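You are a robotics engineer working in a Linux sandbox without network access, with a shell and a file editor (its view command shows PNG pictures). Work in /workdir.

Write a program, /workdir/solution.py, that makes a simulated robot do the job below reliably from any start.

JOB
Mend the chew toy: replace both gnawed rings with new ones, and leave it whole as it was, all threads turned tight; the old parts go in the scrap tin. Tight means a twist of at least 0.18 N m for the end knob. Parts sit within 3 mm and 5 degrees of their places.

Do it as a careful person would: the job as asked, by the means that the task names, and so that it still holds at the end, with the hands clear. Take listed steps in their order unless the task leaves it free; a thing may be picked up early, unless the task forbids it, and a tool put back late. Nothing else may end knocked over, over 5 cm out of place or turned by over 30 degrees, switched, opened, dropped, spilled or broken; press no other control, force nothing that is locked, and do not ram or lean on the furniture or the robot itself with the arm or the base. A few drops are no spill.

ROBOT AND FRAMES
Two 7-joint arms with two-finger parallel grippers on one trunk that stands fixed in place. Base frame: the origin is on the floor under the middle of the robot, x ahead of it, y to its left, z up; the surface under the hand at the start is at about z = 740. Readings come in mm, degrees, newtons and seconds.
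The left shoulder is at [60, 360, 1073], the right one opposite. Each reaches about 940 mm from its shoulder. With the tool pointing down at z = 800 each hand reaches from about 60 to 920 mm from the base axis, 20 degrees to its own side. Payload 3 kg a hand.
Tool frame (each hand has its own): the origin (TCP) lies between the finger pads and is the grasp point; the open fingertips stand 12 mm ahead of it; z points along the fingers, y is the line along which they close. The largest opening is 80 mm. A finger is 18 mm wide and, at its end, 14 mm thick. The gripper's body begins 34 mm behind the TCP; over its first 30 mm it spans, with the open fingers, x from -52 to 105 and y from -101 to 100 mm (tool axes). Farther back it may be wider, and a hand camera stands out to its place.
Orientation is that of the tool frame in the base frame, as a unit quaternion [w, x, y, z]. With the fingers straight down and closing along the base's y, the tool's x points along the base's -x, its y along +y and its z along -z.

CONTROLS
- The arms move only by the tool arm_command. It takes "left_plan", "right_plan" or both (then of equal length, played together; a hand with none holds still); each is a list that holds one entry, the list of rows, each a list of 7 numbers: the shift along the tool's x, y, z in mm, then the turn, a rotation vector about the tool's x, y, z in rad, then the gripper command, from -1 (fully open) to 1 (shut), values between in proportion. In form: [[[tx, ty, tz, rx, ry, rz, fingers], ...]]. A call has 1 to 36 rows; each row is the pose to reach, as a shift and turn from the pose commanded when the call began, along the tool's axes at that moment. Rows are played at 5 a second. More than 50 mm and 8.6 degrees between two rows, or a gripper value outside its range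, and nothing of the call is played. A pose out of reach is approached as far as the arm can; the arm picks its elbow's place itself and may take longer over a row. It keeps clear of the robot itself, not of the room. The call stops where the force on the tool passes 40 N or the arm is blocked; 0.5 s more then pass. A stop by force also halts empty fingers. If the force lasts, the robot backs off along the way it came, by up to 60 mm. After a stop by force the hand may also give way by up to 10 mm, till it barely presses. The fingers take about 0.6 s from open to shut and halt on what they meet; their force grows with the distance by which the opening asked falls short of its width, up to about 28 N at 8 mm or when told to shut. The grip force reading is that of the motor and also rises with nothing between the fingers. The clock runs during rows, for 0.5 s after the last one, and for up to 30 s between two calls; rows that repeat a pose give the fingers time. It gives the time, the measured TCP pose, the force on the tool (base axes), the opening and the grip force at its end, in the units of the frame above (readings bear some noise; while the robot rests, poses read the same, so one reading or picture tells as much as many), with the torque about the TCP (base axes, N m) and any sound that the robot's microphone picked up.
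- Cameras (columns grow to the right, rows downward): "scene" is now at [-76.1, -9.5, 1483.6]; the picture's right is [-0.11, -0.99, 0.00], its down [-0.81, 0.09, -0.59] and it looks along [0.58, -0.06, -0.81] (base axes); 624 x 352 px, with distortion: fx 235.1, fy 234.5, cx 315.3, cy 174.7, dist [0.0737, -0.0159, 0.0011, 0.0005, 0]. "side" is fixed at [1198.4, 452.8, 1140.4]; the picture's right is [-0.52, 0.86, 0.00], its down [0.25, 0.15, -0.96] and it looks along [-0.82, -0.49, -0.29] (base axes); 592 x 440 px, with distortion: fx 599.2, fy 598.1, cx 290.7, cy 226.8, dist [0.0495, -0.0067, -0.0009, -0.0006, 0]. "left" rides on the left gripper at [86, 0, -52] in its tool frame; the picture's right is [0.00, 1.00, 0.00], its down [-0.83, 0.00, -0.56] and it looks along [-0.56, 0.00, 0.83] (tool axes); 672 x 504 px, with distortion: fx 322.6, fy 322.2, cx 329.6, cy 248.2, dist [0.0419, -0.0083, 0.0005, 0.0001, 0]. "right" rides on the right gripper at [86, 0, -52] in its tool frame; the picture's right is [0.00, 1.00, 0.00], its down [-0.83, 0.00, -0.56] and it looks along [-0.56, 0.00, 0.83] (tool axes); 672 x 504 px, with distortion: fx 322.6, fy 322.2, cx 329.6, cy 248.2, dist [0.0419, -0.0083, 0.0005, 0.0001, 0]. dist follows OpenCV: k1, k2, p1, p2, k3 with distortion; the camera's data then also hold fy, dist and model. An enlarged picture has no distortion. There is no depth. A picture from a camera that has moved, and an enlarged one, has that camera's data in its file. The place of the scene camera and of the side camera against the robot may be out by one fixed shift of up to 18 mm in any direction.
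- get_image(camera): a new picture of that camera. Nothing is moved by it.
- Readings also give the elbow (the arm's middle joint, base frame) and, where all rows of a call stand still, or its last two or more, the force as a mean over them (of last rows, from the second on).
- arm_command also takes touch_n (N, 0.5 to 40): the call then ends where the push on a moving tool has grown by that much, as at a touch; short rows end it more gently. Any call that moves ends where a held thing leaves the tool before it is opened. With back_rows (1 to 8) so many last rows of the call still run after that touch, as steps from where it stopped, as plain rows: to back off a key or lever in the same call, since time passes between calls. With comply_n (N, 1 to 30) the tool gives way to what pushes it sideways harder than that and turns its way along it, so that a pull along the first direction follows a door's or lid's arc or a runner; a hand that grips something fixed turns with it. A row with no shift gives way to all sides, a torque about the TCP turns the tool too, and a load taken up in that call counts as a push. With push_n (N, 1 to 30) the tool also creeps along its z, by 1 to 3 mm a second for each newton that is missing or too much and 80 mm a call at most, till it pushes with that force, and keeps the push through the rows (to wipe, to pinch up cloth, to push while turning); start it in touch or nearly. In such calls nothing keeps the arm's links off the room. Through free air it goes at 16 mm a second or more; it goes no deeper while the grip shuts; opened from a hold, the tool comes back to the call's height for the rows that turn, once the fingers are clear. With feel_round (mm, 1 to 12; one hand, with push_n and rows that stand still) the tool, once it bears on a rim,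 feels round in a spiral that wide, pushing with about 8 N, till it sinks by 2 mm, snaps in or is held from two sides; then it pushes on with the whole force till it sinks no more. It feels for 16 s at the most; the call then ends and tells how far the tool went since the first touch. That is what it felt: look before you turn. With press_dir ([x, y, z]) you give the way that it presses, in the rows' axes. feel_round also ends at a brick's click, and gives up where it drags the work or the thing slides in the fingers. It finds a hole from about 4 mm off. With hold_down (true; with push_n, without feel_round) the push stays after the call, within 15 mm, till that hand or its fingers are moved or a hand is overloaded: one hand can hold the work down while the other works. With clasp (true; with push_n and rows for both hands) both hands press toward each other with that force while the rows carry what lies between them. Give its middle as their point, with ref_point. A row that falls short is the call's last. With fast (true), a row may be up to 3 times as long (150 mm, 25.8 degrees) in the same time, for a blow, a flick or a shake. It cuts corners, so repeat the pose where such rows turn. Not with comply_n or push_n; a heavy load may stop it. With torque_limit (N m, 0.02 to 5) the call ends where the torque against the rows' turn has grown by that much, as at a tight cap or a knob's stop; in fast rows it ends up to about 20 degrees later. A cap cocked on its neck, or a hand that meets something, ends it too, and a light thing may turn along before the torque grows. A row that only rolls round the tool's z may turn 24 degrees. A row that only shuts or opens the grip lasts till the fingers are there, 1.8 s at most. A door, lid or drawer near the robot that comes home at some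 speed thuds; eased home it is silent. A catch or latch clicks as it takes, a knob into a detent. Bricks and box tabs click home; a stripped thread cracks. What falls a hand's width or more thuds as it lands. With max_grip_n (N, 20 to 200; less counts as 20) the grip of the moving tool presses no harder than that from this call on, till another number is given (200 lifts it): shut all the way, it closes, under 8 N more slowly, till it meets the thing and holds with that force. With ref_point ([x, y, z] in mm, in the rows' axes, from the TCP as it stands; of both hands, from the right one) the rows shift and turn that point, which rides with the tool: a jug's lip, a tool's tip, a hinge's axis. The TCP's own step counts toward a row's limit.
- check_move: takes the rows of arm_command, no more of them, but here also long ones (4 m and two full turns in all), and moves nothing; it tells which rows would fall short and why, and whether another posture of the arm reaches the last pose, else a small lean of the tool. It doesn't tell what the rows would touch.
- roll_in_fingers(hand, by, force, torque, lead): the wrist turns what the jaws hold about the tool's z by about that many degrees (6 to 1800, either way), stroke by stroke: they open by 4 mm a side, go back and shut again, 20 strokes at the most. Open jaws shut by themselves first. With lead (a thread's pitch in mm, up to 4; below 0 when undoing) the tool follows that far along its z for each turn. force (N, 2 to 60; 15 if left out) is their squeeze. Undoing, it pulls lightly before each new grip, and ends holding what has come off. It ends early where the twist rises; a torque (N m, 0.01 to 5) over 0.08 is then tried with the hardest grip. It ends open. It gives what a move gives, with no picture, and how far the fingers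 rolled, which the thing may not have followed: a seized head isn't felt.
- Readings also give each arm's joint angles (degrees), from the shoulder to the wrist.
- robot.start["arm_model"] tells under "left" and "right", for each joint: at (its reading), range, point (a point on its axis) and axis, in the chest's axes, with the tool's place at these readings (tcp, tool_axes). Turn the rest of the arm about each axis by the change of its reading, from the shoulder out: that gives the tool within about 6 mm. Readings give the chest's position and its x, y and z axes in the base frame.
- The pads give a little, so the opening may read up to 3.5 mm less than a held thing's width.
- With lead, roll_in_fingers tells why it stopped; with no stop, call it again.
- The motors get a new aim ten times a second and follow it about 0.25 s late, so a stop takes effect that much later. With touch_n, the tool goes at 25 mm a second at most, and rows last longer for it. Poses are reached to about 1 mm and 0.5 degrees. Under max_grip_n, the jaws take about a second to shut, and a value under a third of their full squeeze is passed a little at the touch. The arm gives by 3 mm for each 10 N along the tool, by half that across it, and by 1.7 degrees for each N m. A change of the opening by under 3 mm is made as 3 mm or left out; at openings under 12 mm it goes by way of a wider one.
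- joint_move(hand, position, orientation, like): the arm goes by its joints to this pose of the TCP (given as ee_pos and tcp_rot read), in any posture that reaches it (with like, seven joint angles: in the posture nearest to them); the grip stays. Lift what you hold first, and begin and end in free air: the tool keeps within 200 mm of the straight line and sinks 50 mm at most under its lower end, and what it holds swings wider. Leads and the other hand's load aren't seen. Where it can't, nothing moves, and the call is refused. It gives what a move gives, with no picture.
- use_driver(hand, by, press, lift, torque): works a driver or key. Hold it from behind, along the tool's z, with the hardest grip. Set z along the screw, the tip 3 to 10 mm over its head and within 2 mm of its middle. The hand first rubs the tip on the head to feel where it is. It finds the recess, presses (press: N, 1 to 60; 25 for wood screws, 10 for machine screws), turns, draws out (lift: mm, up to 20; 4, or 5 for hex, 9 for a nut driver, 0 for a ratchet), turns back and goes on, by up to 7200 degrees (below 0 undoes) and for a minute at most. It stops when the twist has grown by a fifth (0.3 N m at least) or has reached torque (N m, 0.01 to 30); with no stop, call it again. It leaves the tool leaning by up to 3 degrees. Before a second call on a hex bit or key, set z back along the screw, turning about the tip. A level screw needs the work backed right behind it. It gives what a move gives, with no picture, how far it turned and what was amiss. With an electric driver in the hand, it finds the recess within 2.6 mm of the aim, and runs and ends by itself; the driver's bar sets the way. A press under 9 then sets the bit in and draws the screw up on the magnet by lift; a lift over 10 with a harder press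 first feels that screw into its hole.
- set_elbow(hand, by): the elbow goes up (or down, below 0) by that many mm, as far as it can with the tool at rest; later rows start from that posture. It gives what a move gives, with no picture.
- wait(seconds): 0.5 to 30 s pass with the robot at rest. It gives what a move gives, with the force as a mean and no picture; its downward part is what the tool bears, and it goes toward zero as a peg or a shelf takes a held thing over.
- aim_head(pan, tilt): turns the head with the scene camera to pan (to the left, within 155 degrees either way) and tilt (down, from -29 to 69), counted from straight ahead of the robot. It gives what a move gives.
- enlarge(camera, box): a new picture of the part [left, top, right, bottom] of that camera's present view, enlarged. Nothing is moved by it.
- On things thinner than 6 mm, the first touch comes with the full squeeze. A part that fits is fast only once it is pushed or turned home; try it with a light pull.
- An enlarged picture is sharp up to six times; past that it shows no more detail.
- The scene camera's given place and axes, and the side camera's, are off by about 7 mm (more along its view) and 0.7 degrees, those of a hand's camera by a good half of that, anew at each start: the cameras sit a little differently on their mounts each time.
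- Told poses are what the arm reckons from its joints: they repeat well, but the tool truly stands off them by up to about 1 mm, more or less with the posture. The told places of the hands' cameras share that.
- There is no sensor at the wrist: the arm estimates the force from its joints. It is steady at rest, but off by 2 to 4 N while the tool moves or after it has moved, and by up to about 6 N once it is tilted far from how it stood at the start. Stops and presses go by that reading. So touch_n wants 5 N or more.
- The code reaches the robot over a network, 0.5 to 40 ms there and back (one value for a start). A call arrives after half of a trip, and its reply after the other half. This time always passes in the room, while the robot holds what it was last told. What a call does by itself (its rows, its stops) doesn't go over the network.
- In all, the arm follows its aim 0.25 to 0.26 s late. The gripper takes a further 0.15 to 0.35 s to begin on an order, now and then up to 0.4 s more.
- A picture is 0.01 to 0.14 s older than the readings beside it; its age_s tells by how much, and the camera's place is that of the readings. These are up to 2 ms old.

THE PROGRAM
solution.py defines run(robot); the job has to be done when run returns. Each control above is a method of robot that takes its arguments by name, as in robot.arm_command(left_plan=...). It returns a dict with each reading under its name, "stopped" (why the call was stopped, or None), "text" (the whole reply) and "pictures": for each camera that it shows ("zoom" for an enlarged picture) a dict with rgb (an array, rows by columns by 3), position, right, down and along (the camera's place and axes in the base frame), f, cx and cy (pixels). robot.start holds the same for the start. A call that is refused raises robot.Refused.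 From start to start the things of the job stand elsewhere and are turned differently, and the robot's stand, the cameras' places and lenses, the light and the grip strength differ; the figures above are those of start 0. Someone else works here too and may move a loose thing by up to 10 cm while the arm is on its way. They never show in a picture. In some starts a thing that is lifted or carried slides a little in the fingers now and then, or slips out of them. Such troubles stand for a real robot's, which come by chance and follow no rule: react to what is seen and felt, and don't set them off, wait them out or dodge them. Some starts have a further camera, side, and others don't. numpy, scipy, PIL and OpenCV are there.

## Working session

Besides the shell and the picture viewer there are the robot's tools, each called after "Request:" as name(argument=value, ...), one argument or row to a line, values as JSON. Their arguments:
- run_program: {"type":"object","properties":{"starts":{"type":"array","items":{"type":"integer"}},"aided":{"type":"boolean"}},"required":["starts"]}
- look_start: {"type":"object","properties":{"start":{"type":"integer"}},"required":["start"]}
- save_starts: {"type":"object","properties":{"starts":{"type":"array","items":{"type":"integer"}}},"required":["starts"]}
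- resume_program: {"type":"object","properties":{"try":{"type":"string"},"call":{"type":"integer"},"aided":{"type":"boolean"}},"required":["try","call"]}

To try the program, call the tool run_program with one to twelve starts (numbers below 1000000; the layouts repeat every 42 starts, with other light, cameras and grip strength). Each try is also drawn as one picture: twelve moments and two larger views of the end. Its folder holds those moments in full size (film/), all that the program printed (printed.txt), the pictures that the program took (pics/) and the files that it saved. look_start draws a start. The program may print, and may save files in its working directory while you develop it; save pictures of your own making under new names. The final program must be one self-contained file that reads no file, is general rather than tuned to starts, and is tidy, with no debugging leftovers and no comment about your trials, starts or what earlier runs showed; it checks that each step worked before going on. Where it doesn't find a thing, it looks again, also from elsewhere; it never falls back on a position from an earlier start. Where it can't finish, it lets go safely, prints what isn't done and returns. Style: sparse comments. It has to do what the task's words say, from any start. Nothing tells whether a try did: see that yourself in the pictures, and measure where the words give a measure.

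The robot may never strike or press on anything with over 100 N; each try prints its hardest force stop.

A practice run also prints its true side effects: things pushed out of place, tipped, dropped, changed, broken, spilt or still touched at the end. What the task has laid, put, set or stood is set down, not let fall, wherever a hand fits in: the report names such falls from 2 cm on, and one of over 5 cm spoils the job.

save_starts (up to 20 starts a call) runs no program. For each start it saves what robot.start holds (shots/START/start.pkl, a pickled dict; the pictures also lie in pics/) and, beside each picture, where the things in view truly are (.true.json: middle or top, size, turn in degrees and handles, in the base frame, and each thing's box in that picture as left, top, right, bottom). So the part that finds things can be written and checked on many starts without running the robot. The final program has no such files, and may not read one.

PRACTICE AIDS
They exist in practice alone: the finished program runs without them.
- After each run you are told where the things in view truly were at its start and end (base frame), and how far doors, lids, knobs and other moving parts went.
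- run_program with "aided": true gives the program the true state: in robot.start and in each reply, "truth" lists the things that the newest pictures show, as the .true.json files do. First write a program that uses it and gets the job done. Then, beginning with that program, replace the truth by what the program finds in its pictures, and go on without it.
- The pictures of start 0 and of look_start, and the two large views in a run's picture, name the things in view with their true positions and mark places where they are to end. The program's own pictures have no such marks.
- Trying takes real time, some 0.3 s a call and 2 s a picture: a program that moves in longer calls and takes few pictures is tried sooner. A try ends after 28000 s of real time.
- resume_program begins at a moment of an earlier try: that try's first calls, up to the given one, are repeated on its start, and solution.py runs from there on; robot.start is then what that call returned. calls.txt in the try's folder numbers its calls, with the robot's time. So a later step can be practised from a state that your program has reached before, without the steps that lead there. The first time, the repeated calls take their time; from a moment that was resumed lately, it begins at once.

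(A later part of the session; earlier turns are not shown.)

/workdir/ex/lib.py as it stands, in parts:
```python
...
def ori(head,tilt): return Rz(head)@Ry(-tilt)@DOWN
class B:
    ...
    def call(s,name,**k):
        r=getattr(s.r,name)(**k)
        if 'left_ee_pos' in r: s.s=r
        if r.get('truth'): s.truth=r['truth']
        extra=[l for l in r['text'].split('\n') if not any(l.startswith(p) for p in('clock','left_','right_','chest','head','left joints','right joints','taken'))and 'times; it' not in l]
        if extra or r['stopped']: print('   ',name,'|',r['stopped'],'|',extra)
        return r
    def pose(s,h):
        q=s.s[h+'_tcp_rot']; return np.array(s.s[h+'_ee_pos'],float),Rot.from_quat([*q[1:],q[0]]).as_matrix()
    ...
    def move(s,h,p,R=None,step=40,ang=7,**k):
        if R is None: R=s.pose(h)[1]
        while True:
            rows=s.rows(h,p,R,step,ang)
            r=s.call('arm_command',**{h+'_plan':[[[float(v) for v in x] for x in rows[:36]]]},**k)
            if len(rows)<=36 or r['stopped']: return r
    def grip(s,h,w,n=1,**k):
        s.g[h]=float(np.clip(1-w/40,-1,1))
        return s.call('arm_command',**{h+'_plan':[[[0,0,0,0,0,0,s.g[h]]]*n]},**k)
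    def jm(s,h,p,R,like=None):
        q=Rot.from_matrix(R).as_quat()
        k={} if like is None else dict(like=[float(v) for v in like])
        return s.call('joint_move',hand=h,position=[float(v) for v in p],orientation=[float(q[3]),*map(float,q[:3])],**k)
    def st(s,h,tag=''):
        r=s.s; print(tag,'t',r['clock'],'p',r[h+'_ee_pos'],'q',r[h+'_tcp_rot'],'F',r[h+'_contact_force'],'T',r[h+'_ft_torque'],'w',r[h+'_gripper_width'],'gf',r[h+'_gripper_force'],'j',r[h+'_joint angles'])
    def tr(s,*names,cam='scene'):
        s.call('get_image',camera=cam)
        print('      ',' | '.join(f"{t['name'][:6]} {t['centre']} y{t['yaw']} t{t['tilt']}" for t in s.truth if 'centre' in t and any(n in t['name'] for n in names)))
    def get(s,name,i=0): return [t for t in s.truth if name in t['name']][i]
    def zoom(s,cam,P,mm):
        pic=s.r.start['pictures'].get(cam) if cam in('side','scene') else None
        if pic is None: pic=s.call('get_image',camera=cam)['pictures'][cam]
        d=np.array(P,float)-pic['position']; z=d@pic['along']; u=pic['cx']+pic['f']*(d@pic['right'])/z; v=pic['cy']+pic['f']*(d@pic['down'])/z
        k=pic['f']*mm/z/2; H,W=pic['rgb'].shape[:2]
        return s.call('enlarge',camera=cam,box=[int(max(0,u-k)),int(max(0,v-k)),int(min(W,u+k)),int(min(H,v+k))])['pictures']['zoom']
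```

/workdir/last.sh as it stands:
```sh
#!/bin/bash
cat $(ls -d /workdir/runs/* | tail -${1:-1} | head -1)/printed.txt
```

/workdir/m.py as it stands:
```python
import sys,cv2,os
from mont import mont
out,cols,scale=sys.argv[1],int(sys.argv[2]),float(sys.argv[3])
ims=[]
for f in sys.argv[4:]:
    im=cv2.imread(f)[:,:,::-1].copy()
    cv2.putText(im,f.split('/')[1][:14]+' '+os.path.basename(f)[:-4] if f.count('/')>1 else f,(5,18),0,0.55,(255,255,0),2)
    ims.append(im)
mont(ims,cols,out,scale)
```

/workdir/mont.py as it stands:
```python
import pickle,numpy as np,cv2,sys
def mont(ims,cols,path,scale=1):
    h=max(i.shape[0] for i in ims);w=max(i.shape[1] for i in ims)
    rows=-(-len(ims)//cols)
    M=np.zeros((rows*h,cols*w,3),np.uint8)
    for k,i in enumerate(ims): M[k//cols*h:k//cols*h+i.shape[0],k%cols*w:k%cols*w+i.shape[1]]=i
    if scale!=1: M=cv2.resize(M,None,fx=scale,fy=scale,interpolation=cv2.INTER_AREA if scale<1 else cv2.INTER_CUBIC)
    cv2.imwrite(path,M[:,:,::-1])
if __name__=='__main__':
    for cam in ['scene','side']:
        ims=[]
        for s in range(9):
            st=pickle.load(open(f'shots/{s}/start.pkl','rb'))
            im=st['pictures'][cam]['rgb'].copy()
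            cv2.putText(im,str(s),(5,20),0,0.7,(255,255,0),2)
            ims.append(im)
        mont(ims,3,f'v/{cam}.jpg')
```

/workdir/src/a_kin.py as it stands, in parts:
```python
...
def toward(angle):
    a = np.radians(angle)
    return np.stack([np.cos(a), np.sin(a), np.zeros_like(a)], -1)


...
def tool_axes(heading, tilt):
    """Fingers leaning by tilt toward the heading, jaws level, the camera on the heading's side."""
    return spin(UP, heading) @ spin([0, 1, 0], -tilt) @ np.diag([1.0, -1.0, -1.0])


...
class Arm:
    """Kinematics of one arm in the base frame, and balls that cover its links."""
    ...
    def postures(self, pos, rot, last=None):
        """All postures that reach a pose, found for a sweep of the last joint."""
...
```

```bash
cd /workdir; ./last.sh | head -30 | cut -c1-230
```

```text
 t 4.8 p [663.4, 107.1, 915.3] q [0.0, 0.947, 0.32, 0.002] F [-2.9, -0.1, 2.6] T [-0.11, -0.28, -0.05] w 80.0 gf 0.0 j [9.2, 29.2, 15.1, 102.6, -9.8, 49.4, -113.8]
grip t 7.8 p [663.9, 106.4, 856.2] q [-0.001, 0.947, 0.321, -0.002] F [-0.5, -2.5, 2.1] T [0.08, 0.0, 0.0] w 57.0 gf 27.9 j [9.8, 35.1, 14.2, 102.6, -11.6, 44.0, -112.6]
turned t 11.5 p [665.9, 107.2, 857.0] q [0.002, -0.322, 0.947, -0.002] F [-1.1, -1.8, 11.7] T [0.12, -0.1, -0.02] w 57.0 gf 27.9 j [38.5, 35.6, -17.4, 102.6, 14.6, 43.7, 51.2]
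       chew t [665.0, 107.0, 797.0] y-160.0 t0 | end kn [665.0, 107.0, 856.0] y16.0 t0
grip t 17.8 p [664.7, 107.1, 858.4] q [0.0, 0.947, 0.322, -0.002] F [-0.5, -3.8, 1.7] T [0.48, -0.13, -0.02] w 57.0 gf 28.3 j [7.6, 35.2, 16.6, 102.7, -13.4, 44.1, -111.4]
turned t 21.4 p [666.1, 107.9, 859.0] q [0.002, -0.321, 0.947, -0.002] F [-0.6, -1.4, 13.1] T [0.4, -0.18, -0.08] w 57.0 gf 28.2 j [36.5, 35.0, -15.3, 102.6, 12.7, 43.7, 52.1]
       chew t [665.0, 108.0, 797.0] y-159.0 t0 | end kn [665.0, 108.0, 856.0] y-164.0 t0
grip t 27.7 p [664.7, 106.5, 857.8] q [-0.001, 0.946, 0.326, -0.001] F [-0.1, 0.2, 2.5] T [-0.07, 0.0, -0.01] w 57.0 gf 27.9 j [6.3, 35.6, 18.1, 102.5, -14.9, 44.5, -110.0]
turned t 31.3 p [666.4, 108.2, 858.5] q [0.002, -0.324, 0.946, 0.0] F [0.2, 0.9, 13.6] T [0.16, 0.03, -0.04] w 57.0 gf 28.3 j [35.4, 35.0, -14.0, 102.6, 11.4, 43.7, 53.3]
       chew t [665.0, 108.0, 797.0] y-157.0 t0 | end kn [665.0, 108.0, 857.0] y16.0 t0
grip t 37.2 p [664.2, 107.9, 858.8] q [0.001, 0.946, 0.325, -0.002] F [-1.4, -2.0, 2.5] T [0.25, -0.17, 0.01] w 57.0 gf 28.1 j [3.6, 35.9, 21.0, 102.6, -17.1, 44.7, -108.9]
turned t 40.9 p [665.8, 108.0, 859.4] q [0.003, -0.325, 0.946, -0.002] F [-1.2, 0.1, 13.0] T [0.13, -0.21, 0.01] w 57.0 gf 28.1 j [33.1, 34.4, -11.5, 103.0, 9.6, 43.1, 54.4]
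       chew t [665.0, 108.0, 797.0] y-156.0 t0 | end kn [665.0, 108.0, 858.0] y-164.0 t0
grip t 47.1 p [663.8, 106.4, 860.0] q [0.002, 0.947, 0.321, -0.001] F [-0.7, -2.2, 1.9] T [0.22, -0.03, -0.08] w 57.0 gf 27.9 j [1.7, 36.3, 23.2, 102.6, -18.9, 45.0, -108.2]
turned t 50.8 p [665.5, 107.8, 860.6] q [0.001, -0.322, 0.947, 0.002] F [-1.4, 4.3, 15.9] T [0.2, -0.06, 0.06] w 57.0 gf 27.4 j [31.5, 34.2, -9.7, 102.7, 7.6, 43.7, 55.5]
       chew t [664.0, 107.0, 797.0] y-156.0 t0 | end kn [664.0, 107.0, 859.0] y16.0 t0
grip t 56.9 p [664.0, 106.3, 860.7] q [0.001, 0.947, 0.322, 0.0] F [-2.4, -0.8, 2.0] T [0.08, -0.24, -0.04] w 57.0 gf 27.6 j [0.5, 36.6, 24.7, 102.5, -20.4, 45.3, -107.1]
turned t 60.5 p [665.2, 106.6, 861.3] q [0.001, -0.323, 0.946, 0.001] F [-1.6, -1.2, 13.1] T [0.21, 0.12, -0.01] w 57.0 gf 28.4 j [30.3, 34.1, -8.3, 102.6, 6.5, 43.7, 56.4]
       chew t [665.0, 106.0, 797.0] y-155.0 t0 | end kn [665.0, 106.0, 860.0] y-164.0 t0
grip t 66.7 p [663.9, 106.8, 862.5] q [-0.001, 0.947, 0.322, 0.0] F [-0.1, -1.1, 1.9] T [0.16, -0.02, -0.07] w 57.0 gf 28.1 j [-0.4, 36.6, 25.7, 102.4, -21.3, 45.9, -106.6]
turned t 70.3 p [665.7, 107.1, 863.2] q [0.002, -0.322, 0.947, -0.004] F [-1.2, 0.6, 12.7] T [0.12, -0.17, -0.1] w 57.0 gf 27.6 j [29.0, 33.7, -6.9, 103.0, 5.9, 43.3, 56.5]
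       chew t [665.0, 107.0, 797.0] y-152.0 t0 | end kn [665.0, 107.0, 861.0] y16.0 t0
grip t 76.6 p [664.0, 106.3, 862.7] q [0.0, 0.947, 0.32, -0.001] F [-1.2, -2.4, 2.0] T [0.32, -0.14, -0.06] w 57.0 gf 28.1 j [-1.2, 36.9, 26.6, 102.2, -21.9, 46.1, -106.5]
turned t 80.4 p [666.3, 107.8, 863.4] q [0.003, -0.323, 0.946, -0.002] F [0.3, -1.2, 13.7] T [0.31, -0.03, -0.04] w 57.0 gf 27.3 j [28.6, 33.6, -6.5, 103.0, 5.0, 43.3, 57.2]
       chew t [666.0, 107.0, 797.0] y-149.0 t0 | end kn [666.0, 107.0, 861.0] y-163.0 t0
grip t 86.5 p [664.4, 107.8, 862.9] q [0.003, 0.945, 0.326, -0.001] F [-1.4, -2.3, 2.6] T [0.3, -0.07, 0.0] w 57.0 gf 28.0 j [-2.0, 36.9, 27.3, 102.5, -22.2, 45.7, -105.8]
turned t 90.2 p [666.6, 108.4, 863.6] q [0.002, -0.324, 0.946, 0.0] F [0.5, 1.0, 11.7] T [0.14, 0.05, 0.02] w 57.0 gf 27.9 j [28.0, 33.7, -6.0, 102.7, 4.7, 43.6, 57.4]
       chew t [666.0, 108.0, 797.0] y-147.0 t0 | end kn [666.0, 108.0, 862.0] y16.0 t0
grip t 96.8 p [664.4, 106.3, 864.6] q [0.001, 0.946, 0.326, 0.0] F [-2.0, 0.0, 1.3] T [0.06, -0.29, -0.07] w 57.0 gf 28.0 j [-2.2, 37.0, 27.7, 102.3, -22.7, 46.2, -105.4]
turned t 100.5 p [665.8, 106.7, 865.4] q [0.004, -0.324, 0.946, 0.001] F [-0.2, 0.5, 13.2] T [0.34, 0.16, -0.09] w 57.0 gf 28.1 j [27.9, 33.4, -5.6, 102.8, 3.8, 43.7, 58.3]
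```

```bash
cd /workdir; tail -10 runs/011_start0/calls.txt; cat >> ex/lib.py <<'E'
def up(head,tilt): return ori(head+180,-tilt)
def roll(b,h,d,**k):
    n=int(np.ceil(abs(d)/22.5))
    return b.call('arm_command',**{h+'_plan':[[[0,0,0,0,0,np.radians(d*i/n),b.g[h]] for i in range(1,n+1)]]},**k)
E
cat > ex/e8.py <<'E'
def run(robot):
    b=B(robot); h='left'; b.g[h]=-0.8
    b.tr('knob',cam='side')
    c=np.array(b.get('knob')['centre'])
    R=ori(-142.5,0)
    for i in range(12):
        k=np.array(b.get('knob')['centre'])
        b.move(h,[c[0],c[1],k[2]+2],R,step=15)
        b.grip(h,0)
        b.call('arm_command',left_plan=[[[0,0,0,0,0,0,1]]*2],push_n=20,hold_down=True)
        roll(b,h,-180,push_n=20); p,_=b.pose(h); print(i,p)
        b.move(h,p+[0,0,12],step=4); b.tr('axle','knob',cam='side')
        if b.get('axle')['centre'][2]<799: break
        b.move(h,p,step=4)
        b.grip(h,72)
        roll(b,h,180); b.tr('axle','knob',cam='side')
    b.move(h,p+[0,0,30],step=4); b.tr('axle','knob',cam='left'); b.call('enlarge',camera='side',box=[220,260,320,340])
E
cat ex/lib.py ex/e8.py > solution.py
```

```text
71 102.0 s arm_command
72 104.2 s arm_command
73 104.2 s get_image
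74 105.0 s arm_command
75 106.5 s arm_command
76 107.5 s arm_command
77 107.5 s get_image
78 109.2 s arm_command
79 109.3 s get_image
80 109.3 s enlarge
```

Request:
resume_program(
  try="011_start0",
  call=72,
  aided=true,
)

```text
start 0: the program ran to its end; ended at 114 s after 10 calls; force stops 0; side effects: ct end is still touched; picture: runs/012_start0/film.png
truly, at the start (base frame, mm): chew toy axle middle [664.0, 107.0, 797.0], turned -165.0 degrees; nub ring middle [664.0, 107.0, 777.0], turned -165.0 degrees; new treat ring middle [554.0, -93.0, 747.0], turned -56.0 degrees; spacer ring middle [664.0, 107.0, 805.0], turned -165.0 degrees; new treat ring middle [761.0, 0.0, 747.0], turned -151.0 degrees; nub ring middle [664.0, 107.0, 833.0], turned -165.0 degrees; end knob middle [664.0, 107.0, 855.0], turned -165.0 degrees; gnawed ring middle [664.0, 107.0, 791.0], turned -165.0 degrees; gnawed ring middle [664.0, 107.0, 819.0], turned -165.0 degrees; scrap top [374.0, 48.0, 744.0], turned 177.0 degrees; leaflet middle [524.0, -276.0, 873.0], turned -178.0 degrees; folded teal t-shirt middle [879.0, -362.0, 771.0], turned -1.0 degrees; folded teal t-shirt middle [876.0, -364.0, 750.0], turned -4.0 degrees; scrap tin middle [374.0, 48.0, 751.0], turned 177.0 degrees
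truly, at the end (base frame, mm): chew toy axle middle [666.0, 104.0, 828.0], turned -144.0 degrees; nub ring middle [666.0, 104.0, 808.0], turned -144.0 degrees; new treat ring middle [554.0, -93.0, 747.0], turned -56.0 degrees; spacer ring middle [666.0, 104.0, 836.0], turned -144.0 degrees; new treat ring middle [761.0, 0.0, 747.0], turned -151.0 degrees; nub ring middle [666.0, 104.0, 864.0], turned -144.0 degrees; end knob middle [667.0, 104.0, 895.0], turned 16.0 degrees; gnawed ring middle [666.0, 104.0, 822.0], turned -144.0 degrees; gnawed ring middle [666.0, 104.0, 850.0], turned -144.0 degrees; scrap top [374.0, 48.0, 744.0], turned 177.0 degrees; leaflet middle [524.0, -276.0, 873.0], turned -178.0 degrees; scrap tin middle [374.0, 48.0, 751.0], turned 177.0 degrees; folded teal t-shirt middle [879.0, -362.0, 771.0], turned -1.0 degrees; folded teal t-shirt middle [876.0, -364.0, 750.0], turned -4.0 degrees
       end kn [665.0, 106.0, 863.0] y-164.0 t0
0 [666.6 104.2 865.9]
       chew t [665.0, 105.0, 797.0] y-144.0 t1 | end kn [665.0, 106.0, 864.0] y16.0 t1
       chew t [666.0, 104.0, 828.0] y-144.0 t1 | end kn [667.0, 105.0, 895.0] y16.0 t1
```

```bash
cd /workdir; sed -i "s/b.move(h,p+\[0,0,12\],step=4); b.tr/b.move(h,p+[0,0,14],step=4); b.st(h); b.move(h,p+[0,0,12],step=4); b.tr/" ex/e8.py; cat ex/lib.py ex/e8.py > solution.py
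```

```text
(no output)
```

Request:
resume_program(
  try="011_start0",
  call=72,
  aided=true,
)

```text
start 0: the program ran to its end; ended at 141 s after 33 calls; force stops 0; side effects: ct end is still touched; picture: runs/013_start0/film.png
truly, at the start (base frame, mm): chew toy axle middle [664.0, 107.0, 797.0], turned -165.0 degrees; nub ring middle [664.0, 107.0, 777.0], turned -165.0 degrees; new treat ring middle [554.0, -93.0, 747.0], turned -56.0 degrees; spacer ring middle [664.0, 107.0, 805.0], turned -165.0 degrees; new treat ring middle [761.0, 0.0, 747.0], turned -151.0 degrees; nub ring middle [664.0, 107.0, 833.0], turned -165.0 degrees; end knob middle [664.0, 107.0, 855.0], turned -165.0 degrees; gnawed ring middle [664.0, 107.0, 791.0], turned -165.0 degrees; gnawed ring middle [664.0, 107.0, 819.0], turned -165.0 degrees; scrap top [374.0, 48.0, 744.0], turned 177.0 degrees; leaflet middle [524.0, -276.0, 873.0], turned -178.0 degrees; folded teal t-shirt middle [879.0, -362.0, 771.0], turned -1.0 degrees; folded teal t-shirt middle [876.0, -364.0, 750.0], turned -4.0 degrees; scrap tin middle [374.0, 48.0, 751.0], turned 177.0 degrees
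truly, at the end (base frame, mm): chew toy axle middle [665.0, 106.0, 797.0], turned -143.0 degrees; nub ring middle [665.0, 107.0, 777.0], turned -143.0 degrees; new treat ring middle [554.0, -93.0, 747.0], turned -56.0 degrees; spacer ring middle [665.0, 107.0, 805.0], turned -143.0 degrees; new treat ring middle [761.0, 0.0, 747.0], turned -151.0 degrees; nub ring middle [665.0, 107.0, 833.0], turned -143.0 degrees; end knob middle [667.0, 105.0, 894.0], turned 16.0 degrees; gnawed ring middle [665.0, 107.0, 791.0], turned -143.0 degrees; gnawed ring middle [665.0, 107.0, 819.0], turned -143.0 degrees; scrap top [374.0, 48.0, 744.0], turned 177.0 degrees; leaflet middle [524.0, -276.0, 873.0], turned -178.0 degrees; scrap tin middle [374.0, 48.0, 751.0], turned 177.0 degrees; folded teal t-shirt middle [879.0, -362.0, 771.0], turned -1.0 degrees; folded teal t-shirt middle [876.0, -364.0, 750.0], turned -4.0 degrees
       end kn [665.0, 106.0, 863.0] y-164.0 t0
0 [666.7 104.7 865.9]
 t 111.6 p [664.9, 106.5, 867.5] q [-0.003, -0.327, 0.945, -0.001] F [-0.4, -1.5, 0.5] T [0.09, -0.06, 0.04] w 57.0 gf 28.3 j [27.5, 33.2, -5.3, 102.7, 4.4, 44.4, 58.0]
       chew t [667.0, 104.0, 811.0] y-145.0 t1 | end kn [667.0, 104.0, 878.0] y16.0 t1
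       chew t [666.0, 104.0, 797.0] y-145.0 t0 | end kn [666.0, 104.0, 864.0] y16.0 t0
1 [666.  104.2 866.4]
 t 124.8 p [664.7, 105.0, 867.9] q [-0.001, -0.326, 0.946, -0.001] F [-1.2, -1.5, -2.7] T [0.11, -0.13, 0.02] w 57.0 gf 27.9 j [28.0, 33.2, -5.7, 102.8, 4.7, 44.2, 57.9]
       chew t [665.0, 105.0, 811.0] y-145.0 t0 | end kn [666.0, 105.0, 879.0] y-164.0 t0
       chew t [665.0, 104.0, 797.0] y-145.0 t0 | end kn [665.0, 104.0, 865.0] y-164.0 t0
2 [665.9 103.9 866.7]
 t 138.2 p [665.2, 107.1, 870.6] q [-0.001, -0.322, 0.947, 0.001] F [-1.6, -2.5, 2.3] T [0.27, -0.13, 0.07] w 57.0 gf 28.4 j [28.0, 33.0, -5.8, 102.7, 4.5, 44.8, 57.5]
       chew t [665.0, 106.0, 797.0] y-143.0 t0 | end kn [666.0, 104.0, 877.0] y16.0 t1
       chew t [665.0, 106.0, 797.0] y-143.0 t0 | end kn [667.0, 105.0, 894.0] y16.0 t1
```

```bash
cd /workdir; ./last.sh | head -12 | cut -c1-130; d=$(ls -d runs/*|tail -1); python3 m.py v/a.jpg 2 1 $(ls $d/pics/*.png | tail -2); tail -1 $d/calls.txt
```

```text
       end kn [665.0, 106.0, 863.0] y-164.0 t0
0 [666.7 104.7 865.9]
 t 111.6 p [664.9, 106.5, 867.5] q [-0.003, -0.327, 0.945, -0.001] F [-0.4, -1.5, 0.5] T [0.09, -0.06, 0.04] w 57.0 gf 28.3 j [27.
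       chew t [667.0, 104.0, 811.0] y-145.0 t1 | end kn [667.0, 104.0, 878.0] y16.0 t1
       chew t [666.0, 104.0, 797.0] y-145.0 t0 | end kn [666.0, 104.0, 864.0] y16.0 t0
1 [666.  104.2 866.4]
 t 124.8 p [664.7, 105.0, 867.9] q [-0.001, -0.326, 0.946, -0.001] F [-1.2, -1.5, -2.7] T [0.11, -0.13, 0.02] w 57.0 gf 27.9 j [28
       chew t [665.0, 105.0, 811.0] y-145.0 t0 | end kn [666.0, 105.0, 879.0] y-164.0 t0
       chew t [665.0, 104.0, 797.0] y-145.0 t0 | end kn [665.0, 104.0, 865.0] y-164.0 t0
2 [665.9 103.9 866.7]
 t 138.2 p [665.2, 107.1, 870.6] q [-0.001, -0.322, 0.947, 0.001] F [-1.6, -2.5, 2.3] T [0.27, -0.13, 0.07] w 57.0 gf 28.4 j [28.0
       chew t [665.0, 106.0, 797.0] y-143.0 t0 | end kn [666.0, 104.0, 877.0] y16.0 t1
105 141.0 s enlarge
```

View /workdir/v/a.jpg

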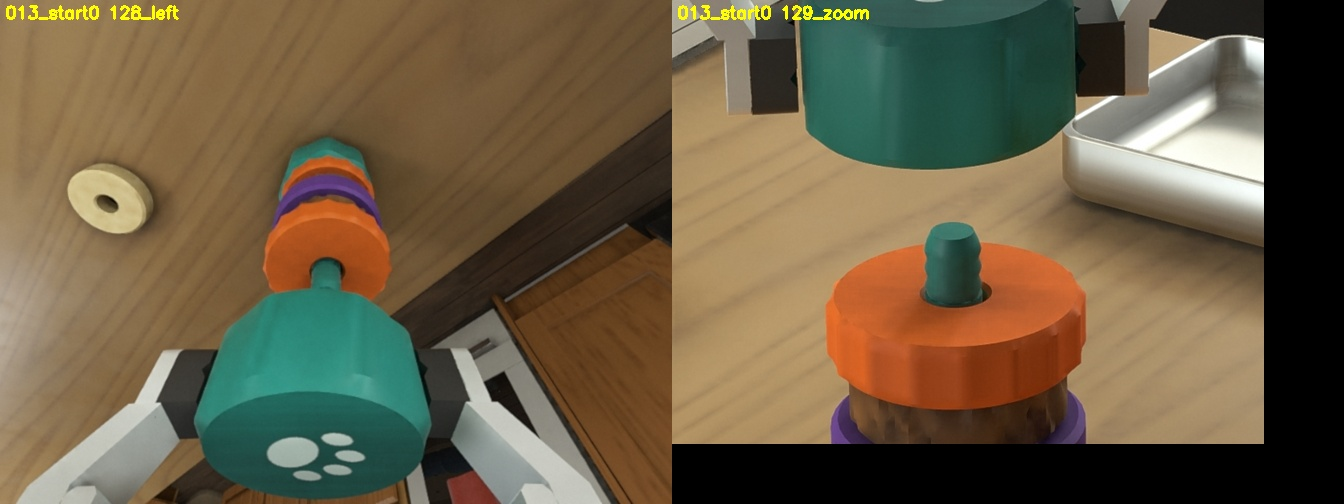

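```bash
cd /workdir; cat > ex/e9.py <<'E'
def run(robot):
    b=B(robot); h='left'; b.g[h]=1
    b.tr('knob',cam='side')
    def mv(p,R=None,step=30,**k):
        b.move(h,p,R,step=step,**k)
    R=b.pose(h)[1]
    mv([520,120,900]); mv([520,120,770]); mv([520,120,757],step=4); b.st(h,'knob down'); b.grip(h,72); mv([520,120,900])
    hd=-23; T=48; R=up(hd,T); f=np.array([np.cos(np.radians(hd)),np.sin(np.radians(hd)),0])
    def tcp(xy,z0): return np.array([xy[0],xy[1],z0+16.2])-3*f
    b.jm(h,[520,120,920],R,[20,30,0,110,0,90,-180]); b.st(h)
    spots=[[600,20],[374,20],[660,-60],[374,75]]
    for i,z0 in enumerate([826,812,798,784]):
        c=b.get('axle')['centre']
        mv(tcp(c,865),R); b.call('get_image',camera=h)
        mv(tcp(c,z0),R,step=12); mv(tcp(c,z0),R)
        b.grip(h,0); b.st(h,'grip'); b.tr('axle','nub','gnaw','spacer',cam=h)
        if i==3: b.zoom('side',tcp(c,z0),160)
        mv(tcp(c,865),R,step=6); b.tr('axle','nub','gnaw','spacer',cam=h)
        z1=740 if i%2==0 else 755
        mv(tcp(spots[i],865),R); mv(tcp(spots[i],z1+10),R); mv(tcp(spots[i],z1),R,step=4); b.st(h,'down'); b.grip(h,68); mv(tcp(spots[i],865),R)
    news=[t['centre'] for t in robot.start['truth'] if 'new' in t['name']]
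    for xy,z0 in zip([[761,0],spots[2],[554,-93],spots[0]],[784,798,812,826]):
        mv(tcp(xy,865),R); mv(tcp(xy,770),R); b.call('get_image',camera=h); mv(tcp(xy,740),R,step=8); b.grip(h,0); b.st(h,'grip')
        mv(tcp(xy,865),R); b.tr('axle',cam='side'); c=b.get('axle')['centre']
        mv(tcp(c,862),R); b.tr('axle','nub','new','spacer',cam=h)
        mv(tcp(c,z0),R,step=5); b.st(h,'on'); b.grip(h,68); mv(tcp(c,865),R); b.tr('axle','nub','new','spacer',cam=h)
E
cat ex/lib.py ex/e9.py > solution.py
```

```text
(no output)
```

Request:
resume_program(
  try="013_start0",
  call=105,
  aided=true,
)

```text
start 0: the program ran to its end; ended at 275 s after 113 calls; force stops 1, the hardest at 40 N; side effects: ct treat1 broken; ct treat2 broken; picture: runs/014_start0/film.png
truly, at the start (base frame, mm): chew toy axle middle [664.0, 107.0, 797.0], turned -165.0 degrees; nub ring middle [664.0, 107.0, 777.0], turned -165.0 degrees; new treat ring middle [554.0, -93.0, 747.0], turned -56.0 degrees; spacer ring middle [664.0, 107.0, 805.0], turned -165.0 degrees; new treat ring middle [761.0, 0.0, 747.0], turned -151.0 degrees; nub ring middle [664.0, 107.0, 833.0], turned -165.0 degrees; end knob middle [664.0, 107.0, 855.0], turned -165.0 degrees; gnawed ring middle [664.0, 107.0, 791.0], turned -165.0 degrees; gnawed ring middle [664.0, 107.0, 819.0], turned -165.0 degrees; scrap top [374.0, 48.0, 744.0], turned 177.0 degrees; leaflet middle [524.0, -276.0, 873.0], turned -178.0 degrees; folded teal t-shirt middle [879.0, -362.0, 771.0], turned -1.0 degrees; folded teal t-shirt middle [876.0, -364.0, 750.0], turned -4.0 degrees; scrap tin middle [374.0, 48.0, 751.0], turned 177.0 degrees
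truly, at the end (base frame, mm): chew toy axle middle [669.0, 104.0, 797.0], turned -159.0 degrees; nub ring middle [669.0, 104.0, 777.0], turned -161.0 degrees; new treat ring middle [785.0, 171.0, 747.0], turned -19.0 degrees; spacer ring middle [670.0, 104.0, 805.0], turned -155.0 degrees; new treat ring middle [669.0, 104.0, 791.0], turned -157.0 degrees; nub ring middle [670.0, 104.0, 819.0], turned -142.0 degrees; end knob middle [521.0, 121.0, 755.0], turned 16.0 degrees; gnawed ring middle [375.0, 77.0, 751.0], turned -145.0 degrees; gnawed ring middle [373.0, 14.0, 751.0], turned -145.0 degrees; scrap top [374.0, 43.0, 744.0], turned 177.0 degrees; leaflet middle [524.0, -276.0, 873.0], turned -178.0 degrees; scrap tin middle [374.0, 43.0, 751.0], turned 177.0 degrees; folded teal t-shirt middle [879.0, -362.0, 771.0], turned -1.0 degrees; folded teal t-shirt middle [876.0, -364.0, 750.0], turned -4.0 degrees
.0, 106.0, 870.0] y-56.0 t0 | spacer [664.0, 107.0, 805.0] y-145.0 t0 | new tr [664.0, 106.0, 791.0] y-145.0 t0 | nub ri [600.0, 21.0, 747.0] y-143.0 t0
    arm_command | stopped in row 11 (left hand): the held thing left the tool; the commanded pose is now the measured one | ['stops so far: 1, the hardest at 40 N', 'stopped in row 11 (left hand): the held thing left the tool; the commanded pose is now the measured one']
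on t 260.0 p [661.4, 107.1, 827.3] q [0.079, 0.896, -0.184, 0.397] F [-6.4, -3.1, 5.3] T [0.3, -0.1, 0.21] w 28.2 gf 0.0 j [-40.4, 64.5, 60.9, 114.9, -140.7, 31.8, -89.0]
    arm_command | None | ['heard: thud', 'stops so far: 1, the hardest at 40 N']
    arm_command | None | ['stops so far: 1, the hardest at 40 N']
       chew t [669.0, 104.0, 797.0] y-159.0 t0 | nub ri [669.0, 105.0, 777.0] y-161.0 t0 | new tr [785.0, 171.0, 747.0] y-19.0 t0 | spacer [670.0, 104.0, 805.0] y-155.0 t0 | new tr [670.0, 104.0, 791.0] y-157.0 t0 | nub ri [600.0, 21.0, 747.0] y-143.0 t0
    arm_command | None | ['stops so far: 1, the hardest at 40 N']
    arm_command | None | ['stops so far: 1, the hardest at 40 N']
    arm_command | None | ['stops so far: 1, the hardest at 40 N']
    arm_command | None | ['stops so far: 1, the hardest at 40 N']
grip t 268.0 p [597.0, 22.0, 756.4] q [0.081, 0.895, -0.183, 0.399] F [-5.2, -3.3, 4.3] T [0.24, 0.01, 0.14] w 49.1 gf 27.5 j [-28.3, 70.3, 57.2, 116.2, -149.7, 43.5, -76.4]
    arm_command | None | ['stops so far: 1, the hardest at 40 N']
       chew t [669.0, 104.0, 797.0] y-159.0 t0
    arm_command | None | ['stops so far: 1, the hardest at 40 N']
       chew t [669.0, 104.0, 797.0] y-159.0 t0 | nub ri [669.0, 105.0, 777.0] y-161.0 t0 | new tr [785.0, 171.0, 747.0] y-19.0 t0 | spacer [670.0, 104.0, 805.0] y-155.0 t0 | new tr [670.0, 104.0, 791.0] y-157.0 t0 | nub ri [669.0, 105.0, 868.0] y-143.0 t0
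    arm_command | None | ['stops so far: 1, the hardest at 40 N']
on t 273.1 p [666.2, 104.8, 841.0] q [0.085, 0.895, -0.181, 0.399] F [-5.5, -1.4, 3.4] T [0.19, -0.06, -0.01] w 53.1 gf 27.9 j [-40.2, 63.0, 61.4, 114.4, -138.9, 30.5, -89.2]
    arm_command | None | ['stops so far: 1, the hardest at 40 N']
    arm_command | None | ['stops so far: 1, the hardest at 40 N']
       chew t [669.0, 104.0, 797.0] y-159.0 t0 | nub ri [669.0, 104.0, 777.0] y-161.0 t0 | new tr [785.0, 171.0, 747.0] y-19.0 t0 | spacer [670.0, 104.0, 805.0] y-155.0 t0 | new tr [669.0, 104.0, 791.0] y-157.0 t0 | nub ri [670.0, 104.0, 819.0] y-142.0 t0
```

```bash
cd /workdir; ./last.sh | head -26 | sed 's/\.0//g' | cut -c1-250; d=$(ls -d runs/*|tail -1); python3 m.py v/a.jpg 5 0.55 $(ls $d/pics/*.png | grep -v -e side -e 000_); tail -1 $d/calls.txt
```

```text
       end kn [667, 105, 894] y16 t1
knob down t 145.5 p [519.8, 120.2, 757.3] q [-001, -0.322, 0.947, 001] F [-1.8, -0.8, 4.2] T [01, -0.23, 02] w 57 gf 28.2 j [31.2, 30.7, -2.9, 131, 4.9, 18.5, 61.6]
 t 152.7 p [519.9, 120.7, 920.1] q [082, 0.895, -0.185, 0.398] F [-4, -2.7, 2.5] T [0.25, -0.17, -01] w 72 gf 0.1 j [-66.2, 64, 83.7, 146.8, -134.7, 47.2, -93.7]
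grip t 158 p [662.6, 107.1, 842.8] q [082, 0.896, -0.183, 0.397] F [-5, -3.6, 4.5] T [0.37, 03, 0.16] w 53.2 gf 27.9 j [-47.7, 75.4, 69.3, 117.6, -138.9, 39.4, -102]
       chew t [665, 105, 797] y-144 t0 | nub ri [665, 106, 777] y-144 t0 | spacer [665, 106, 805] y-144 t0 | nub ri [665, 106, 833] y-143 t0 | gnawed [665, 106, 791] y-144 t0 | gnawed [664, 105, 819] y-144 t0
       chew t [665, 106, 797] y-144 t0 | nub ri [664, 106, 777] y-144 t0 | spacer [665, 106, 805] y-144 t0 | nub ri [664, 106, 872] y-143 t1 | gnawed [664, 106, 791] y-144 t0 | gnawed [664, 106, 819] y-144 t0
down t 164 p [597.5, 21.6, 756.4] q [081, 0.896, -0.182, 0.397] F [-4.7, -3.3, 3.6] T [0.17, -05, 0.17] w 53.1 gf 27.3 j [-33.4, 78.6, 61.8, 117.1, -150.8, 47.7, -84.7]
grip t 172 p [662.8, 107.1, 828.8] q [081, 0.896, -0.182, 0.397] F [-3.5, -1.6, 4.3] T [0.18, 08, -04] w 40.1 gf 25.8 j [-44.9, 72.1, 65.8, 116.1, -140.4, 36.5, -97]
       chew t [664, 106, 797] y-144 t0 | nub ri [664, 107, 777] y-144 t0 | spacer [664, 107, 805] y-144 t0 | nub ri [600, 21, 747] y-143 t0 | gnawed [664, 107, 791] y-144 t0 | gnawed [664, 107, 819] y-144 t0
       chew t [664, 106, 797] y-144 t0 | nub ri [664, 107, 777] y-144 t0 | spacer [664, 107, 805] y-144 t0 | nub ri [600, 21, 747] y-143 t0 | gnawed [664, 107, 791] y-144 t0 | gnawed [664, 107, 871] y-144 t0
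down t 179.6 p [371.6, 20.4, 771.4] q [081, 0.895, -0.182, 0.399] F [-5.4, -2.8, 5.4] T [0.27, -03, 0.2] w 40.1 gf 25.2 j [-30.9, 65.8, 63.3, 150.9, -152.6, 71.2, -61]
grip t 189.2 p [661.5, 107.5, 814.9] q [078, 0.896, -0.183, 0.397] F [-4.9, -2.2, 5.9] T [0.3, 06, 04] w 53.1 gf 27.9 j [-44.2, 73.1, 64.6, 115.5, -142.3, 36.8, -96]
       chew t [664, 106, 797] y-144 t0 | nub ri [664, 107, 777] y-144 t0 | spacer [664, 106, 805] y-145 t0 | nub ri [600, 21, 747] y-143 t0 | gnawed [664, 107, 791] y-144 t0 | gnawed [372, 12, 751] y-144 t0
       chew t [664, 106, 797] y-144 t0 | nub ri [664, 107, 777] y-145 t0 | spacer [663, 106, 872] y-145 t0 | nub ri [600, 21, 747] y-143 t0 | gnawed [664, 107, 791] y-145 t0 | gnawed [372, 12, 751] y-144 t0
down t 196.5 p [657.8, -59.3, 757.2] q [078, 0.896, -0.183, 0.396] F [-5, -2.9, 5.6] T [0.17, -08, 0.18] w 53.1 gf 28.2 j [-17.5, 81.7, 61, 96.4, -142, 43.7, -89.8]
grip t 205.5 p [661.2, 107.2, 800.4] q [081, 0.896, -0.181, 0.399] F [-5.7, -2.5, 4.5] T [0.23, -0.1, 0.13] w 40 gf 24.4 j [-42.5, 72.7, 62.3, 114.1, -144.7, 35.2, -92.6]
       chew t [664, 106, 797] y-144 t0 | nub ri [664, 107, 777] y-145 t0 | spacer [660, -59, 747] y-145 t0 | nub ri [600, 21, 747] y-143 t0 | gnawed [664, 106, 791] y-145 t0 | gnawed [372, 12, 751] y-144 t0
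       chew t [664, 106, 797] y-145 t0 | nub ri [664, 107, 777] y-145 t0 | spacer [660, -59, 747] y-145 t0 | nub ri [600, 21, 747] y-143 t0 | gnawed [664, 106, 872] y-145 t0 | gnawed [372, 12, 751] y-144 t0
down t 214.2 p [371.3, 76.3, 774.9] q [074, 0.894, -0.183, 0.402] F [-5, -3.6, 17.4] T [0.67, -06, 0.14] w 40 gf 24.8 j [-39.9, 60.2, 62.5, 157.2, -156.8, 67.3, -59.8]
    arm_command | None | ['the left wrist leant on something, up to 24 N']
    arm_command | None | ['the left wrist leant on something, up to 25 N']
grip t 225.3 p [760.6, 0.7, 762.4] q [084, 0.893, -0.183, 0.402] F [-0.6, -2.9, 16.1] T [0.1, -05, -0.11] w 39 gf 24.2 j [-16.6, 83.6, 56.9, 78.7, -133.8, 28.4, -101.7]
       chew t [665, 106, 797] y-146 t0
       chew t [665, 106, 797] y-146 t0 | nub ri [665, 107, 777] y-146 t0 | new tr [554, -93, 747] y-56 t0 | spacer [660, -59, 747] y-145 t0 | new tr [663, 107, 863] y-151 t0 | nub ri [600, 21, 747] y-143 t0
    arm_command | stopped in row 6 (left hand): the force on the tool passed its limit at 40 N (the readings are from after the stop); the commanded pose is now the measured one | ['stops so far: 1, the hardest at 40 N', 'stopped in row 6 (left hand)
on t 229.9 p [663, 106.1, 871.6] q [082, 0.892, -0.185, 0.404] F [-6.5, -2.6, 3.9] T [0.23, -0.25, 0.18] w 37.2 gf 25.6 j [-42.6, 59.8, 64.2, 116.8, -135.8, 30.4, -91.1]
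218 275.2 s get_image
```

View /workdir/v/a.jpg

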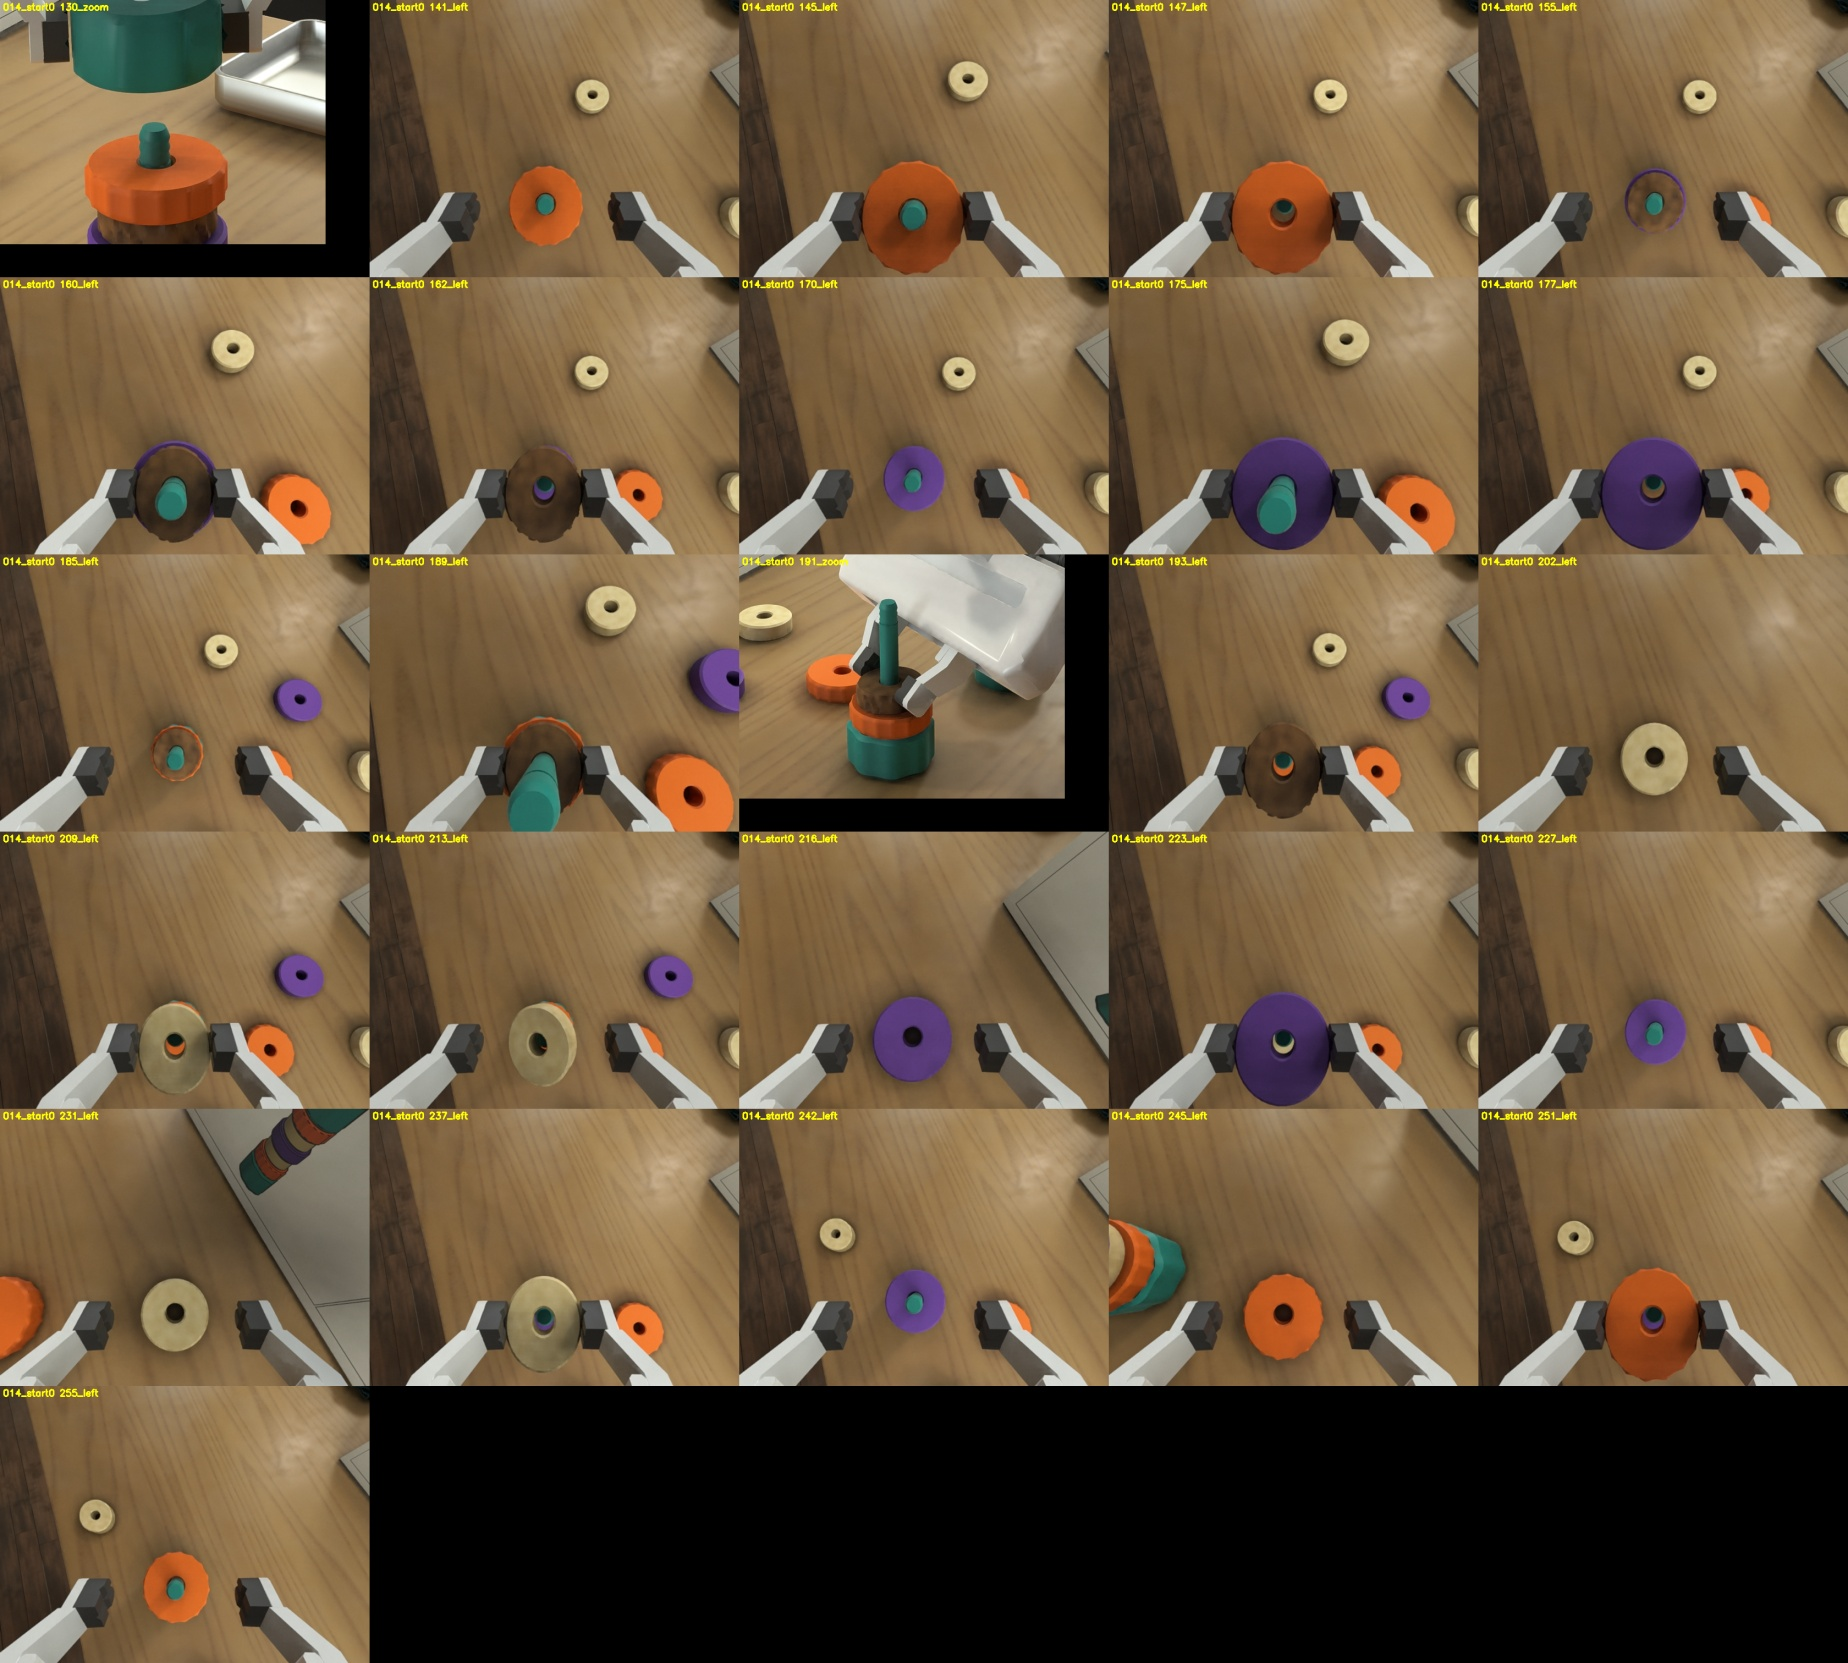

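```bash
cd /workdir; cat > ex/e10.py <<'E'
def run(robot):
    b=B(robot); h='left'; st=robot.start
    A=Arm(st['arm_model'][h],np.array(st['chest position']),st['chest axes'])
    import os; n=int(os.getcwd().split('start')[-1])//42
    W=[(45,44),(43,42),(41,0)][n]
    for xy,w in zip([[761,0],[554,-93]],W):
        hd=-35; R=tool_axes(hd,48); f=toward(hd)
        def tcp(z0): return np.array([xy[0],xy[1],z0+16.2])-3*f
        Q=A.postures(tcp(950),R); q=Q[np.argmin(abs(Q[:,4])+abs(Q[:,2]))]
        b.jm(h,tcp(950),R,q); print(q); b.st(h)
        b.move(h,tcp(760),R); b.grip(h,56); b.move(h,tcp(740),R,step=8)
        b.grip(h,w,3); b.st(h,f'grip {w}')
        b.call('wait',seconds=2); print(b.s['left_gripper_width'],b.s['left_gripper_force'])
        b.move(h,tcp(800),R,step=15); b.tr('new',cam=h)
        b.call('wait',seconds=20);  b.tr('new',cam=h);print(b.s['left_gripper_width'],b.s['left_gripper_force'])
        b.move(h,tcp(741),R,step=10); b.grip(h,60); b.tr('new',cam=h)
        b.move(h,tcp(950),R)
E
cat src/a_kin.py ex/lib.py ex/e10.py > solution.py
```

```text
(no output)
```

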